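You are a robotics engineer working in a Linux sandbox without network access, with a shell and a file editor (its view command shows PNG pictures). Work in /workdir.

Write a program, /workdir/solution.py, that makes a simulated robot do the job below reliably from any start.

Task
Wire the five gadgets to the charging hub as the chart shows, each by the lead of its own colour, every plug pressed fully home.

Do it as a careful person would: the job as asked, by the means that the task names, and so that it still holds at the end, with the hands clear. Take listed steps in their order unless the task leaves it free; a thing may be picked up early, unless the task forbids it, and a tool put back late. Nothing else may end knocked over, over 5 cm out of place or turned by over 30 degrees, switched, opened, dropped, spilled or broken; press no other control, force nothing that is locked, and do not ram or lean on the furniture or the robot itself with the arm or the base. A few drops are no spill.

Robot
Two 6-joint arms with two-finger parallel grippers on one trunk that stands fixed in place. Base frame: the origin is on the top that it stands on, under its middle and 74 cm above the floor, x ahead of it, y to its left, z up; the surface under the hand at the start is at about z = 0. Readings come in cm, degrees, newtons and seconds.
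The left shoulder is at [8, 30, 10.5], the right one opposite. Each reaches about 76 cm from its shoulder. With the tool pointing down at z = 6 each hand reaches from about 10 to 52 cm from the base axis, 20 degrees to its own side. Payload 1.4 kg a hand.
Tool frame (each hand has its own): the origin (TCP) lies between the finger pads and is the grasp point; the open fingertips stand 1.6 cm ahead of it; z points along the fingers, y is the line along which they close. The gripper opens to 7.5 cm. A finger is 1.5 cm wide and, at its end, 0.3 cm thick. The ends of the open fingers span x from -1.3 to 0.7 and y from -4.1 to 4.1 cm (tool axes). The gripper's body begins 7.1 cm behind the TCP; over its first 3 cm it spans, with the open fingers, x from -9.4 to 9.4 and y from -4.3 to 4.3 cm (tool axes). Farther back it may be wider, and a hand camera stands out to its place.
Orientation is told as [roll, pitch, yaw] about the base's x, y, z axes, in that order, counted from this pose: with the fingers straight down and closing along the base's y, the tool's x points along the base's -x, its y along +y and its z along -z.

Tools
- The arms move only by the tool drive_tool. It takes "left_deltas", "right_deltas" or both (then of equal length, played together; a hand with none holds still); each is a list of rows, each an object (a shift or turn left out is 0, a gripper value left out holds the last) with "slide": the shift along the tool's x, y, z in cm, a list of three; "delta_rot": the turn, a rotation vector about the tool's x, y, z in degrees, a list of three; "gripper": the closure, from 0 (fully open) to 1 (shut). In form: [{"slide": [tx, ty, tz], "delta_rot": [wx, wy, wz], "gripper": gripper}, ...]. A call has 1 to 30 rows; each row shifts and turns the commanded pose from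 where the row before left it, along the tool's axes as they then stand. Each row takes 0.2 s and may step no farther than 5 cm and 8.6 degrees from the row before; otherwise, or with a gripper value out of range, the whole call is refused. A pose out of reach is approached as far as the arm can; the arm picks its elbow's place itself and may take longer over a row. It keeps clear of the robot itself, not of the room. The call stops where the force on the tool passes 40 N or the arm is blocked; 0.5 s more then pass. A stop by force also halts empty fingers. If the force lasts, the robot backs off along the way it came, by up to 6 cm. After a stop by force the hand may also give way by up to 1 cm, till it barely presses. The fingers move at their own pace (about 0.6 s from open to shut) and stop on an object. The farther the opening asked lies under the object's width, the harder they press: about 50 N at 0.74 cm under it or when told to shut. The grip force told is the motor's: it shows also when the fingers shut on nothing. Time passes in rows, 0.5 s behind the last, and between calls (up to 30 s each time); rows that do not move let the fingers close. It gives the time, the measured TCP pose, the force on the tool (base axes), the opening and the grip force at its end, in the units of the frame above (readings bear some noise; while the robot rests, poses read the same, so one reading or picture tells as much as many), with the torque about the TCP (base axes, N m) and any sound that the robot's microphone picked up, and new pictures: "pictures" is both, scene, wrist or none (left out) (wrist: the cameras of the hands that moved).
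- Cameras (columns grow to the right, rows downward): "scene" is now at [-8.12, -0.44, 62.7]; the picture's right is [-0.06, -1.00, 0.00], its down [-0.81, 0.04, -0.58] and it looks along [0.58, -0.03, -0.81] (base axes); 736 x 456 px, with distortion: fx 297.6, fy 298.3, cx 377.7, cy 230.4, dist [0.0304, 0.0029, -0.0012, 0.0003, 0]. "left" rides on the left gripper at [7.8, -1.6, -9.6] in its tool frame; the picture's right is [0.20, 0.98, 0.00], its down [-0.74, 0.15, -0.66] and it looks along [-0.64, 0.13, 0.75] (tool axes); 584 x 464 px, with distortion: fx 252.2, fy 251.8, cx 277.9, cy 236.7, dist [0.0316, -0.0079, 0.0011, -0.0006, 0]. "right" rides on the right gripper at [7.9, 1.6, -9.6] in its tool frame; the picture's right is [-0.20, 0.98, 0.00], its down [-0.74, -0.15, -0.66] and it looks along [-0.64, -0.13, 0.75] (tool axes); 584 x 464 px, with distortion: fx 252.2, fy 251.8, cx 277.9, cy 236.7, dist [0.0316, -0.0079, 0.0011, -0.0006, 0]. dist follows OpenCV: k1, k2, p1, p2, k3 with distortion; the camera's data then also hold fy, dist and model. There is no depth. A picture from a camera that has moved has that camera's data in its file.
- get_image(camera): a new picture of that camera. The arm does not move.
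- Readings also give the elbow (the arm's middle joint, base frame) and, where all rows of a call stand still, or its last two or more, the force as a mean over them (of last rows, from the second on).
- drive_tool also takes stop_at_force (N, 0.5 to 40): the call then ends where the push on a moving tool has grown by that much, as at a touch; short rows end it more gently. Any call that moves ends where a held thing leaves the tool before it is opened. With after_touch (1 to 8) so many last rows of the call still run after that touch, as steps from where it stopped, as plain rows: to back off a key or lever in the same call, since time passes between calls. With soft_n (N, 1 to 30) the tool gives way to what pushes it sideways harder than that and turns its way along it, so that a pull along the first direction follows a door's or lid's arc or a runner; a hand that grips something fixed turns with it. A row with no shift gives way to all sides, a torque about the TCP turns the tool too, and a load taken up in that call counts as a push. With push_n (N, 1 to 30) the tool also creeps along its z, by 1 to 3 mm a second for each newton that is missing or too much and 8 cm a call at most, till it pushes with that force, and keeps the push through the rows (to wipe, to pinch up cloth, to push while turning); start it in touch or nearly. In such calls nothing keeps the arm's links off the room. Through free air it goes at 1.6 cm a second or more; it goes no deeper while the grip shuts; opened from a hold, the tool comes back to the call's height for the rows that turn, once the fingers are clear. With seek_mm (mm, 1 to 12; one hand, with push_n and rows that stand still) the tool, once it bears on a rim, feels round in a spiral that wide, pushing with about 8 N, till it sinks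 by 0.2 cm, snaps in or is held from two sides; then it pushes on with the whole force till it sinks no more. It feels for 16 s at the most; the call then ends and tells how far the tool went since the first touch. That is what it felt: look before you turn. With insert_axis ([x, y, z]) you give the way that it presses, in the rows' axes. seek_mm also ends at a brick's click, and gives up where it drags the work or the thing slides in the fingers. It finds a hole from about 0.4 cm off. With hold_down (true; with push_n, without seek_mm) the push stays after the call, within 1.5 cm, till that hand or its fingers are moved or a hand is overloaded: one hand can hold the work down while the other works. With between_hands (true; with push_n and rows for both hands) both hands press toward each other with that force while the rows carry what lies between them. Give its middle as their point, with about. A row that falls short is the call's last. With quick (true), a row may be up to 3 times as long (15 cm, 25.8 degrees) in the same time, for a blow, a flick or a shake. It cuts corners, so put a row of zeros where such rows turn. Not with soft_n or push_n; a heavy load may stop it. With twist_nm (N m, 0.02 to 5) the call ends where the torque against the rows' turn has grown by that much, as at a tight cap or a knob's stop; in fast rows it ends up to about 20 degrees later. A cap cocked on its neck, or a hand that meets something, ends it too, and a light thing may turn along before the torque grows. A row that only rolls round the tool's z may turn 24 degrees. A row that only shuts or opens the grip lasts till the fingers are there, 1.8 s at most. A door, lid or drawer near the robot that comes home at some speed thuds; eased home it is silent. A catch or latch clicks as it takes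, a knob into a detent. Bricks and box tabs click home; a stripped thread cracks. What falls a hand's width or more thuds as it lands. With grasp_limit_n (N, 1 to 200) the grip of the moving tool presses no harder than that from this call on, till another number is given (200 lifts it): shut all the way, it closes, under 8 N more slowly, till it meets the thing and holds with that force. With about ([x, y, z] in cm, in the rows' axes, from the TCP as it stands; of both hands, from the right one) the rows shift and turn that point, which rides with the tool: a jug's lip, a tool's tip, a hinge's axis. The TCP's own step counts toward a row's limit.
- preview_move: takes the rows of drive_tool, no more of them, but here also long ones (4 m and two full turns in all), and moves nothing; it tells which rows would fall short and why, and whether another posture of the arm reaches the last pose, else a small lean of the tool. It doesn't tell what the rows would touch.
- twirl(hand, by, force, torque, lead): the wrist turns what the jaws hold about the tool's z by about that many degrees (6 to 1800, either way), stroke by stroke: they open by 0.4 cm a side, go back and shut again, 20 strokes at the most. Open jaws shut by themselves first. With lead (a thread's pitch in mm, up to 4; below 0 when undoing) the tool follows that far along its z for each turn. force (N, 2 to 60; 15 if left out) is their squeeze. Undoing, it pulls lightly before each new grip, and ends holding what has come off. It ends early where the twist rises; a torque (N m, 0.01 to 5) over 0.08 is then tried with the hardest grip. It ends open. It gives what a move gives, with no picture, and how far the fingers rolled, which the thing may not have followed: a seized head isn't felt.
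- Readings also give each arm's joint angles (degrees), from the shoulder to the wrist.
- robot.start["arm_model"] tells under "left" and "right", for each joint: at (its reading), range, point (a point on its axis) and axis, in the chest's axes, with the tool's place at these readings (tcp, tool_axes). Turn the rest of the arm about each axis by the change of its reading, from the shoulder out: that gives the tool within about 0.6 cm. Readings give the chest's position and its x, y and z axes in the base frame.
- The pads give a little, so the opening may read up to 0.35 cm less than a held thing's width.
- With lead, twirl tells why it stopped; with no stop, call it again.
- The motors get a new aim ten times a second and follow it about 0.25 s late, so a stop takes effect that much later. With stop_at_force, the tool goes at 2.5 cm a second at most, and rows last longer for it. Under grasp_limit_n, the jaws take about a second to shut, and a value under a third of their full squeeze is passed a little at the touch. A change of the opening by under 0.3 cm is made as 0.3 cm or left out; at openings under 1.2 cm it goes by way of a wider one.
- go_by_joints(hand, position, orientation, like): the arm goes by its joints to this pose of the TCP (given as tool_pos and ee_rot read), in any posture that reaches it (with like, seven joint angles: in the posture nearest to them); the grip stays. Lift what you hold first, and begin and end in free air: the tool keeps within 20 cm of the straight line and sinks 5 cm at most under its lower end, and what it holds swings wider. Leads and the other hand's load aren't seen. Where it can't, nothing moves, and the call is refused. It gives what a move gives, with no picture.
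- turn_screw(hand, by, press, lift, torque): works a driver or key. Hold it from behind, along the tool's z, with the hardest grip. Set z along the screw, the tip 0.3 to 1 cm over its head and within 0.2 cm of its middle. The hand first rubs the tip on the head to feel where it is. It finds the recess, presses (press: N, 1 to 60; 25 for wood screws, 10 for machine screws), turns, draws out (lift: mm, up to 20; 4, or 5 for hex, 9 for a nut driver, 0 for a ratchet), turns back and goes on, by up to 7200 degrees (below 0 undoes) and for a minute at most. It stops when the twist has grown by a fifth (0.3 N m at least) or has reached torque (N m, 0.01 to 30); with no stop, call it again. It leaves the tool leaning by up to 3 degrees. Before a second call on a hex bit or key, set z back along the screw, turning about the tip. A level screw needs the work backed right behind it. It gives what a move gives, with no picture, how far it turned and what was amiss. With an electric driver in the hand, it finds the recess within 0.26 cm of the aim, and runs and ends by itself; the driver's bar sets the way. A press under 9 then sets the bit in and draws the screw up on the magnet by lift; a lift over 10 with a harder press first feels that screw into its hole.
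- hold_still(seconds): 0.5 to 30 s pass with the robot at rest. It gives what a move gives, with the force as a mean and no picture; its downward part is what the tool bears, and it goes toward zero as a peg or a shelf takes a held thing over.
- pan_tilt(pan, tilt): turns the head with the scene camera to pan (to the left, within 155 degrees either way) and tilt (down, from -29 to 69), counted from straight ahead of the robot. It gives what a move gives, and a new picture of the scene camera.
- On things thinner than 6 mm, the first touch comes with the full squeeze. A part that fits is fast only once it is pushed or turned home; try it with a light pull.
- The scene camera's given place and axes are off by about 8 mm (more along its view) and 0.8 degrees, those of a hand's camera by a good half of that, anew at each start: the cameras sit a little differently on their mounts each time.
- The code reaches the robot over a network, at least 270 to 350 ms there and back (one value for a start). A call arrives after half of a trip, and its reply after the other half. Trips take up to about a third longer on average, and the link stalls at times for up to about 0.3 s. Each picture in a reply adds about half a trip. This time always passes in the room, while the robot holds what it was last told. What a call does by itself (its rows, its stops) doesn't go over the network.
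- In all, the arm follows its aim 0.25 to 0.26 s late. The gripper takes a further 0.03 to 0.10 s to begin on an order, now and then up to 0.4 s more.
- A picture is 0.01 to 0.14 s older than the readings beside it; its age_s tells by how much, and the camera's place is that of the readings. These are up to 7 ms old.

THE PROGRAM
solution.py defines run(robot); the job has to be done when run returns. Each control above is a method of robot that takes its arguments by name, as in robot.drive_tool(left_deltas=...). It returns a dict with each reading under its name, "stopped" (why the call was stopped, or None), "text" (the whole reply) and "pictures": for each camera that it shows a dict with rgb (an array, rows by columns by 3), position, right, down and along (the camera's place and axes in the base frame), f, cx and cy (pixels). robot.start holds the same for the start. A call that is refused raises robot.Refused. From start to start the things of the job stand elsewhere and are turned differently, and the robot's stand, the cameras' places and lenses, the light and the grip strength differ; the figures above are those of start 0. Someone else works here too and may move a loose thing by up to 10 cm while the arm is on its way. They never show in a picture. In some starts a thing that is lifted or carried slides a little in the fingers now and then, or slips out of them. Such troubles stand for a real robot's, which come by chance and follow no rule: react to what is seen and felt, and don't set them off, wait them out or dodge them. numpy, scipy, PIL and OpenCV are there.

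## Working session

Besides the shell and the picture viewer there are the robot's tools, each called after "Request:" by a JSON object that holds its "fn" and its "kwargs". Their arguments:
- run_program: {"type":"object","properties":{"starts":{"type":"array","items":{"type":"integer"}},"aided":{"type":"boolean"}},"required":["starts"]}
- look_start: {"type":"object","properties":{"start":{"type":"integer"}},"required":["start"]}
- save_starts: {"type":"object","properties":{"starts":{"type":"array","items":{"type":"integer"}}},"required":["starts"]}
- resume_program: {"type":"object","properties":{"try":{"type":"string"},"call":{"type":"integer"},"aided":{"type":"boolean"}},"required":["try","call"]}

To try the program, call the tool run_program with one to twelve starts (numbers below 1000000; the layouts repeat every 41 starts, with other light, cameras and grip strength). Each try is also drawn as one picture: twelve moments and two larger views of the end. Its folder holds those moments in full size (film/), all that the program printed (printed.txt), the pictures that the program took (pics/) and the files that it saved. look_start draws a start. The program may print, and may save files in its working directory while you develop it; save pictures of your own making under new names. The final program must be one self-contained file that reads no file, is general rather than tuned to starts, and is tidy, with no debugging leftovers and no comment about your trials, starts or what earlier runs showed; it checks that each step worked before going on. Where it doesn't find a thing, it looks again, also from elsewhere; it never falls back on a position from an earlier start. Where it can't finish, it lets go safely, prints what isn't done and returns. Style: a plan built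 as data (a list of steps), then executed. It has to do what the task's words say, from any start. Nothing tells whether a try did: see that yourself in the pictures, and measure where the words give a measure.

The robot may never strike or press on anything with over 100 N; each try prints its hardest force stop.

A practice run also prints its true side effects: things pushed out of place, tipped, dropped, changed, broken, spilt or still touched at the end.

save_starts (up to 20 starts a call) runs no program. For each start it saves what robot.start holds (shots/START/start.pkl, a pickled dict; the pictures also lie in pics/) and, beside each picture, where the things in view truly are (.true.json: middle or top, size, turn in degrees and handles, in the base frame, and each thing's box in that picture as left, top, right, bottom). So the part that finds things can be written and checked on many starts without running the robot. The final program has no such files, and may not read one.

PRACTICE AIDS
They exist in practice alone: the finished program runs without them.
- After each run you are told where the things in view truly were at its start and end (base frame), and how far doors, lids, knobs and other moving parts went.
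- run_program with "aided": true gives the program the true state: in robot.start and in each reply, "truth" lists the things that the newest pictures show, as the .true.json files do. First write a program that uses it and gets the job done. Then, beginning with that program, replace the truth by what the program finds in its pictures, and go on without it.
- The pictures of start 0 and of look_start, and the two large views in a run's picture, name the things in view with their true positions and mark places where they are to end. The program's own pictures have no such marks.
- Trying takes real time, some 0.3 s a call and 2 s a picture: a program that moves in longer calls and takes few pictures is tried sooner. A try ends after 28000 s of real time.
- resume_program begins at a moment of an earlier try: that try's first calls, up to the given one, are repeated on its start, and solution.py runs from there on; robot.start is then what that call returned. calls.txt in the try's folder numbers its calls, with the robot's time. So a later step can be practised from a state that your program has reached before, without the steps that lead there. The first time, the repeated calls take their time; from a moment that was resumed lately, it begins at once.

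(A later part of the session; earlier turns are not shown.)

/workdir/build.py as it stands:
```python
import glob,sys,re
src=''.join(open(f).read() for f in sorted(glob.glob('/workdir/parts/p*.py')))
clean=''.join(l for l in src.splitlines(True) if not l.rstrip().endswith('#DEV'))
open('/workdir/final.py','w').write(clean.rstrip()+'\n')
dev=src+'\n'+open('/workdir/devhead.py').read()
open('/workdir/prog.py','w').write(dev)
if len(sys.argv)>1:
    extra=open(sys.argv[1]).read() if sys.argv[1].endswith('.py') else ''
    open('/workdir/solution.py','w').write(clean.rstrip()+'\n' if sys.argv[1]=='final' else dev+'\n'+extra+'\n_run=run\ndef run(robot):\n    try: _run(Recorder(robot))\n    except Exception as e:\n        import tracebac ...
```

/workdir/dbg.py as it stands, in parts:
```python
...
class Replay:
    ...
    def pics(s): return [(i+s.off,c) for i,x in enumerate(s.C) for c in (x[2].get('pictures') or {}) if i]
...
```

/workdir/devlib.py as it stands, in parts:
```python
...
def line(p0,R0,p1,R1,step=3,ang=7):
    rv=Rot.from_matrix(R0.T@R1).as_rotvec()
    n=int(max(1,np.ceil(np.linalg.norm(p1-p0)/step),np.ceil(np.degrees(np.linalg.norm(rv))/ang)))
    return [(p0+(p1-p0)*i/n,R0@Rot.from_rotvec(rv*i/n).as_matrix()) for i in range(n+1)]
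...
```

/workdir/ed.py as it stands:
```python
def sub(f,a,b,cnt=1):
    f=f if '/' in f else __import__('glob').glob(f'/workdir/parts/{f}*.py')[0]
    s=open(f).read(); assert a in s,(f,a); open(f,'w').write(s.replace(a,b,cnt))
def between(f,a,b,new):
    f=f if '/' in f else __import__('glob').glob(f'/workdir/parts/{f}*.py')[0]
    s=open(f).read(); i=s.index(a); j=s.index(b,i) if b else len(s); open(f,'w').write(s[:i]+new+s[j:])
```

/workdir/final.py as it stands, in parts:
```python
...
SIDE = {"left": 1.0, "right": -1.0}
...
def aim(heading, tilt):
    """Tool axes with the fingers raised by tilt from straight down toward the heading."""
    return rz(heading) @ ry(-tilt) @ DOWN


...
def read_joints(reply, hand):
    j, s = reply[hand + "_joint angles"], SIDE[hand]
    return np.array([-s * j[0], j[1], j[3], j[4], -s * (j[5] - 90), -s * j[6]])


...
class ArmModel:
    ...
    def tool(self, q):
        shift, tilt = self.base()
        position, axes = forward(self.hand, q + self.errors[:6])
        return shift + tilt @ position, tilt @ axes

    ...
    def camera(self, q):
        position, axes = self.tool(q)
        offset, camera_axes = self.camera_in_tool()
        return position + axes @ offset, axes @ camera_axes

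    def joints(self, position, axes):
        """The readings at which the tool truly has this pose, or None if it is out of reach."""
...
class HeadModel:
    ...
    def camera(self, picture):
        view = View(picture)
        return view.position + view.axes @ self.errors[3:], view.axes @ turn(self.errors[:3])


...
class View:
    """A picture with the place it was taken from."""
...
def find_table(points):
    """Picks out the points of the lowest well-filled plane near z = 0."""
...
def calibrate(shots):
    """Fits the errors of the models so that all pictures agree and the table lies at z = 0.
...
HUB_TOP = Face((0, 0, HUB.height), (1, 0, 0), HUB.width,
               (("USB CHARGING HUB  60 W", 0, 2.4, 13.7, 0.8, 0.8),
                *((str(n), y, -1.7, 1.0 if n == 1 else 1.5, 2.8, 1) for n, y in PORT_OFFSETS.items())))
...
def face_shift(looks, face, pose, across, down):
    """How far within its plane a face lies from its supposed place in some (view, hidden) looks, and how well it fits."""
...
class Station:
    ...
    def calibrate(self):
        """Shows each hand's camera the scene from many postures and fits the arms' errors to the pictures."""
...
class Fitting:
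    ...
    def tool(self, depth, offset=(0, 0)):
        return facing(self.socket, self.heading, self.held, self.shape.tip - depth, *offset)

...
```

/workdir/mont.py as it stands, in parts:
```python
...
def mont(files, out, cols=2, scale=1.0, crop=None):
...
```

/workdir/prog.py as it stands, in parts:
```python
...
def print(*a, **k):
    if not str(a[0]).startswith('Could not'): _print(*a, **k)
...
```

View /workdir/v/a.png

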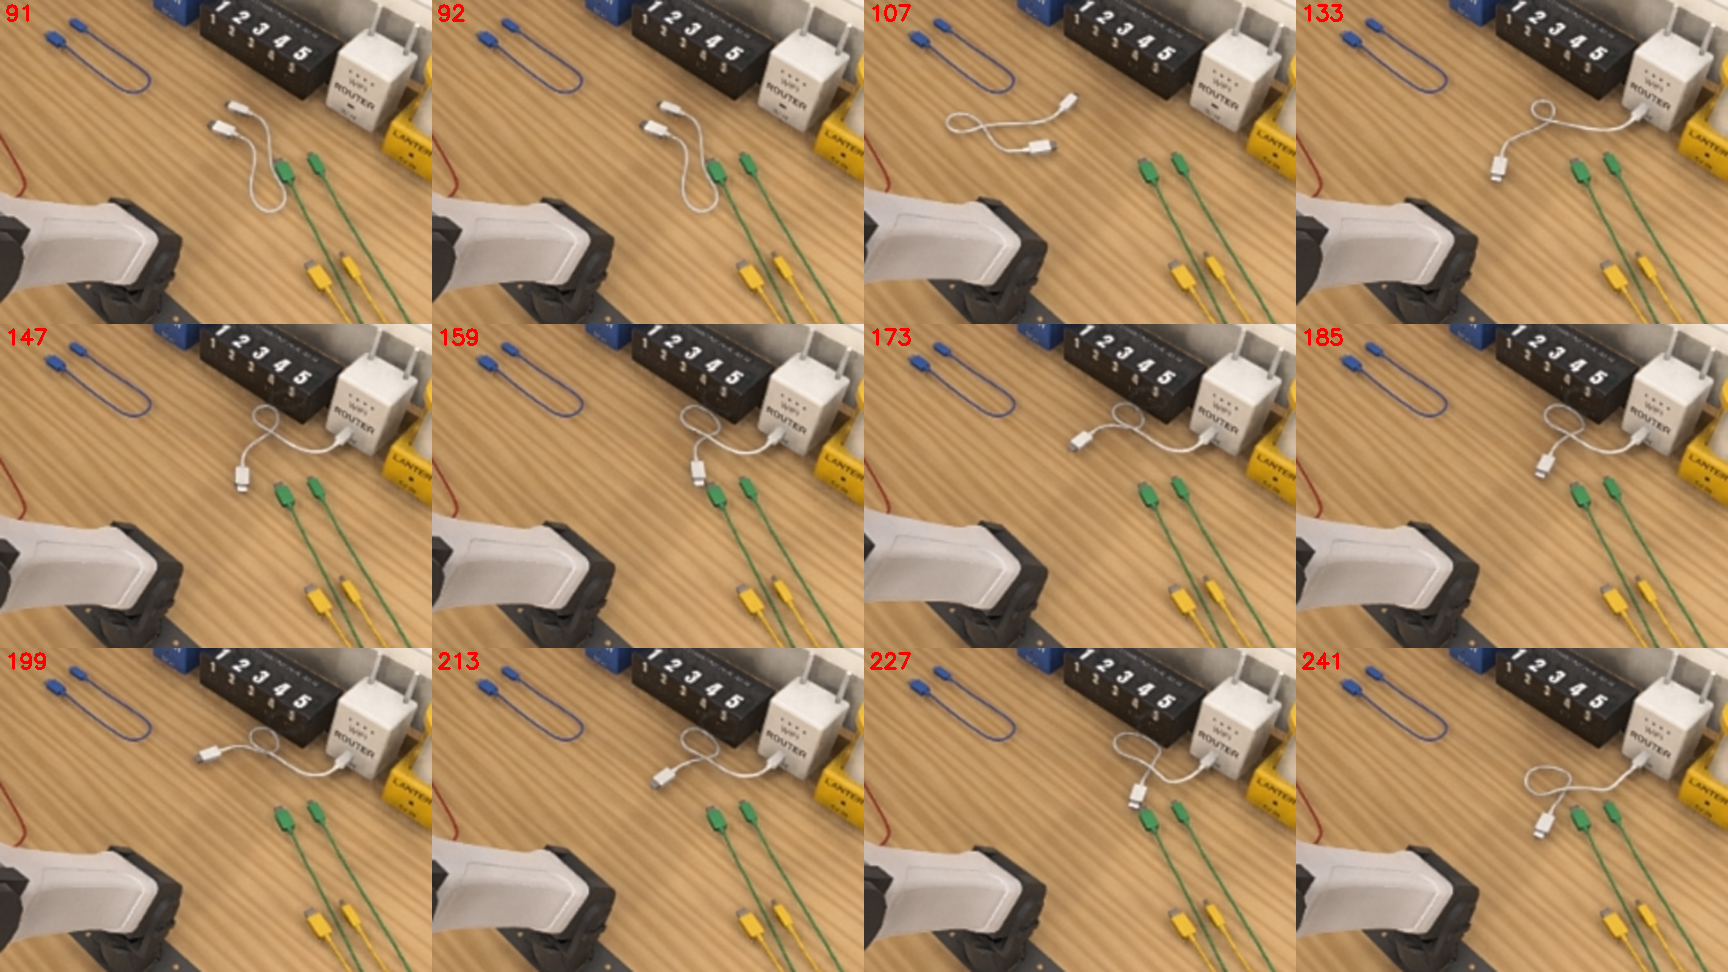

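```bash
cd /workdir && cat > t_cal2.py <<'EOF'
from dbg import *
import sys,prog
def shots_of(run):
    R=Replay(run); C=R.C
    class Rb: start=C[0][2]; Refused=Exception
    st=Station(Rb); shots=[]
    lo,hi=R.snaps[0]+1,R.snaps[1]
    for i,c in R.pics():
        if lo<i<=hi:
            p=C[i][2]['pictures'][c]
            if c=='scene': shots.append((st.head,p,p))
            else: shots.append((st.arms[c=='right'].model,read_joints(C[i][2],c),p))
    return R,st,shots
if __name__=='__main__':
  ims=[]
  for r in sys.argv[1:]:
    R,st,shots=shots_of(f'0*_start{r}')
    old=prog.find_table; keep={}
    def ft(points):
        b=old(points); keep['p']=points.copy(); keep['b']=b; return b
    prog.find_table=ft
    prog.calibrate(shots); prog.find_table=old
    print(r,st.head.errors,*(a.model.errors[12:] for a in st.arms))
    P,b=keep['p'],keep['b']
    for ax,lo in ((0,0),(1,-50)):
        im=np.full((300,900,3),255,np.uint8); cv2.line(im,(0,240),(900,240),(200,200,200))
        for p,k in zip(P,b): cv2.circle(im,(int((p[ax]-lo)*(12 if ax==0 else 7)),int(240-p[2]*20)),1,(0,0,255) if k else (0,0,0))
        ims.append(im)
  mont(ims,'v/a.png',2,1)
EOF
time python3 t_cal2.py 152 150 161
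```

```text
152 [-0.37  0.64 -0.39  0.16 -0.55 -0.39] [-0.25  0.5  -1.99  0.17 -0.72] [ 0.84 -0.86 -2.06  0.04 -1.07]Traceback (most recent call last):
  File "/workdir/t_cal2.py", line 17, in <module>
    R,st,shots=shots_of(f'0*_start{r}')
               ~~~~~~~~^^^^^^^^^^^^^^^^
  File "/workdir/t_cal2.py", line 6, in shots_of
    st=Station(Rb); shots=[]
  File "/workdir/prog.py", line 1147, in __init__
    self.arms = [Arm(self, hand) for hand in SIDE]
                 ~~~^^^^^^^^^^^^
  File "/workdir/prog.py", line 929, in __init__
    self.model = ArmModel(hand, station.reply)
                 ~~~~~~~~^^^^^^^^^^^^^^^^^^^^^
  File "/workdir/prog.py", line 148, in __init__
    view = View(start["pictures"][hand])
                ~~~~~~~~~~~~~~~~~^^^^^^
KeyError: 'left'

real	0m9.872s
user	0m16.523s
sys	0m0.692s
```

View /workdir/v/a.png

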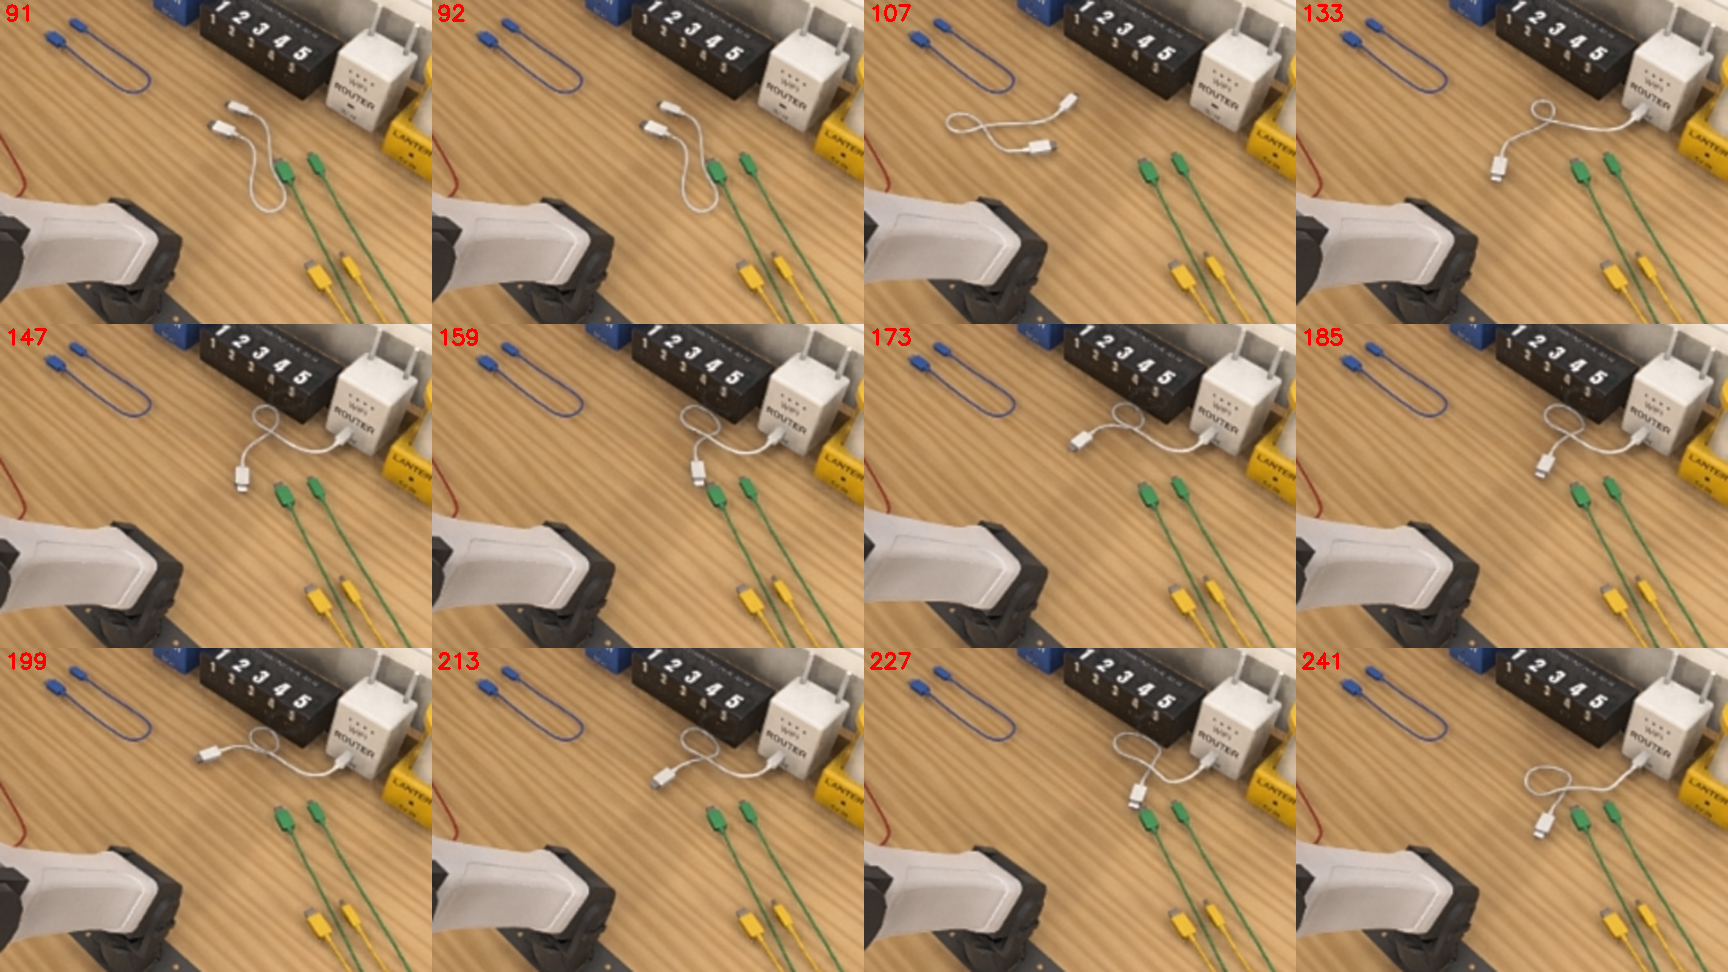

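```bash
cd /workdir && sed -i "s/shots_of(f'0\*_start{r}')/shots_of(f'022_start{r}' if '_' not in r else r)/" t_cal2.py && time python3 t_cal2.py 152 150 161
```

```text
152 [-0.37  0.64 -0.39  0.16 -0.55 -0.39] [-0.25  0.5  -1.99  0.17 -0.72] [ 0.84 -0.86 -2.06  0.04 -1.07]
150 [-0.35 -0.14 -0.11  0.45  0.13  0.75] [-0.91  0.3  -0.16  0.18 -0.46] [ 0.71 -0.05 -0.42 -0.07 -0.35]
161 [-0.71  0.4  -0.3  -0.36 -0.15 -0.02] [-0.8   0.09 -0.28  0.04 -0.65] [ 2.06  0.01 -0.77 -0.25 -0.8 ]
real	0m34.516s
user	0m59.917s
sys	0m1.569s
```

View /workdir/v/a.png

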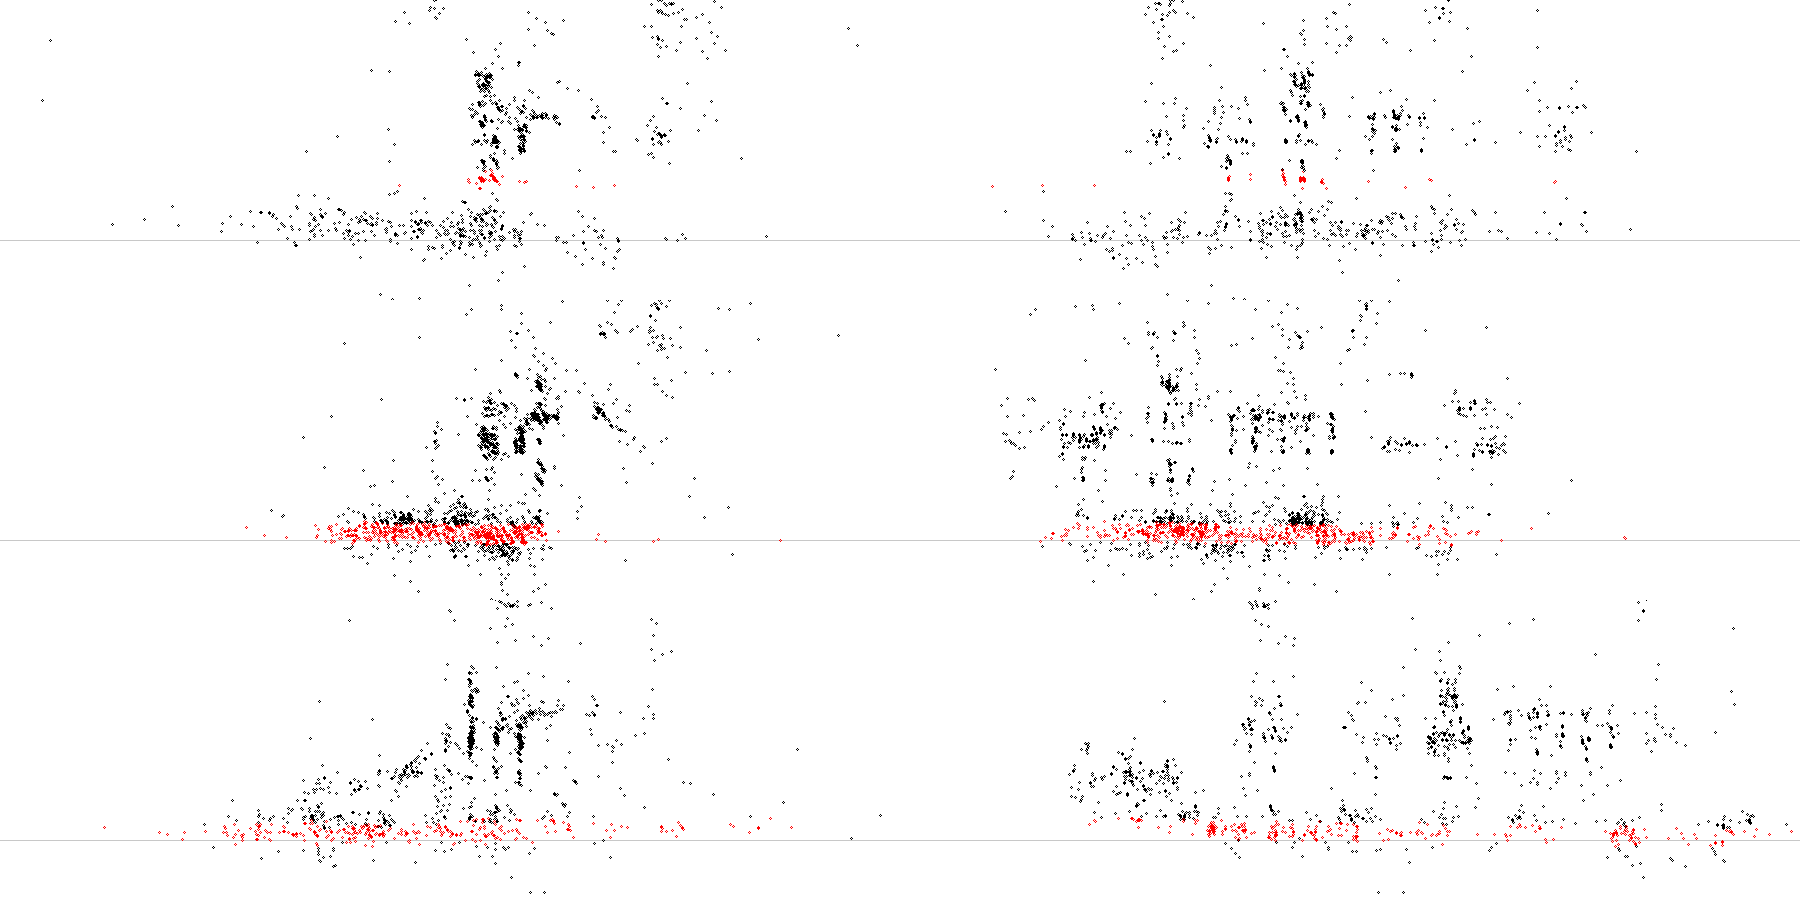

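```bash
cd /workdir && python3 - <<'EOF'
from ed import *
between('p2','def find_table(','def calibrate(','''def find_table(points):
    """Picks out the points of the lowest widely filled plane near z = 0."""
    near = (abs(points[:, 2]) < 2.4) & (points[:, 0] > 5) & (points[:, 0] < 70)
    _, patch, crowd = np.unique(np.round(points[near, :2] / 2), axis=0, return_inverse=True, return_counts=True)
    best, best_score = near, -np.inf
    for slope in itertools.product(np.arange(-0.04, 0.041, 0.005), repeat=2):
        height = points[near, 2] - points[near, :2] @ slope
        counts, edges = np.histogram(height, np.arange(-8, 8, 0.1), weights=crowd[patch.ravel()] ** -0.5)
        score = np.convolve(counts, [1, 2, 3, 3, 2, 1, 0, -1, -2, -2, -2], "full")[2:2 + len(counts)]
        if score.max() > best_score:
            best_score = score.max()
            best = near & (abs(points[:, 2] - points[:, :2] @ slope - edges[score.argmax()]) < 0.5)
    return best


''')
EOF
python3 build.py && cat > t_cal3.py <<'EOF'
from t_cal2 import *
for r in sys.argv[1:]:
    R,st,shots=shots_of(r); old=R.at(R.snaps[1])
    prog.calibrate(shots)
    views=[View(p,m.camera(at)) for m,at,p in shots]
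    looks=[(v,np.zeros(v.rgb.shape[:2],bool)) for v in views if v.position[2]>22]
    shift,fit=face_shift(looks,HUB_TOP,old.hub,7,7)
    d=[]
    for a,b in zip(st.arms,old.arms):
        q=b.model.joints(np.array([32,30*SIDE[a.hand]*.7,2]),aim(0,42)); d.append(a.model.tool(q)[0]-b.model.tool(q)[0])
    print(r,old.hub[:2],(old.hub+shift)[:2],round(float(fit),2),*d,flush=True)
EOF
time python3 t_cal3.py $(ls runs | grep 022_)
```

```text
022_start146 [47.26  4.58] [47.26  4.58] 0.81 [ 0.02  0.01 -0.02] [-0.01  0.01  0.  ]
022_start147 [47.27 -5.42] [47.27 -5.42] 0.8 [0. 0. 0.] [0. 0. 0.]
022_start149 [47.11 14.58] [47.11 14.58] 0.79 [0. 0. 0.] [0. 0. 0.]
022_start150 [47.38  4.61] [47.37  4.61] 0.78 [-0.01  0.    0.01] [-0.   -0.    0.01]
022_start152 [46.13 24.2 ] [47.28 24.53] 0.77 [-0.56 -0.56  2.15] [-0.66  0.6   2.3 ]
022_start154 [47.21  4.62] [47.18  4.62] 0.79 [-0.04  0.    0.05] [ 0.01 -0.01  0.01]
022_start155 [47.19  4.59] [47.33  4.55] 0.78 [-0.04 -0.03  0.22] [-0.09  0.08  0.25]
022_start157 [47.3   4.53] [47.3   4.53] 0.79 [ 0.01  0.01 -0.  ] [-0.02  0.01  0.02]
022_start158 [47.24 -5.4 ] [47.27 -5.39] 0.81 [ 0.   -0.02  0.  ] [0.01 0.01 0.01]
022_start161 [47.35 44.63] [47.35 44.63] 0.78 [0. 0. 0.] [0. 0. 0.]
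022_start162 [47.33 -0.4 ] [47.35 -0.41] 0.8 [-0.12 -0.06  0.18] [-0.06  0.    0.12]
022_start163 [47.26  4.64] [47.31  4.66] 0.79 [ 0.02 -0.02 -0.02] [ 0.03  0.02 -0.02]
real	2m6.170s
user	3m42.630s
sys	0m2.015s
```

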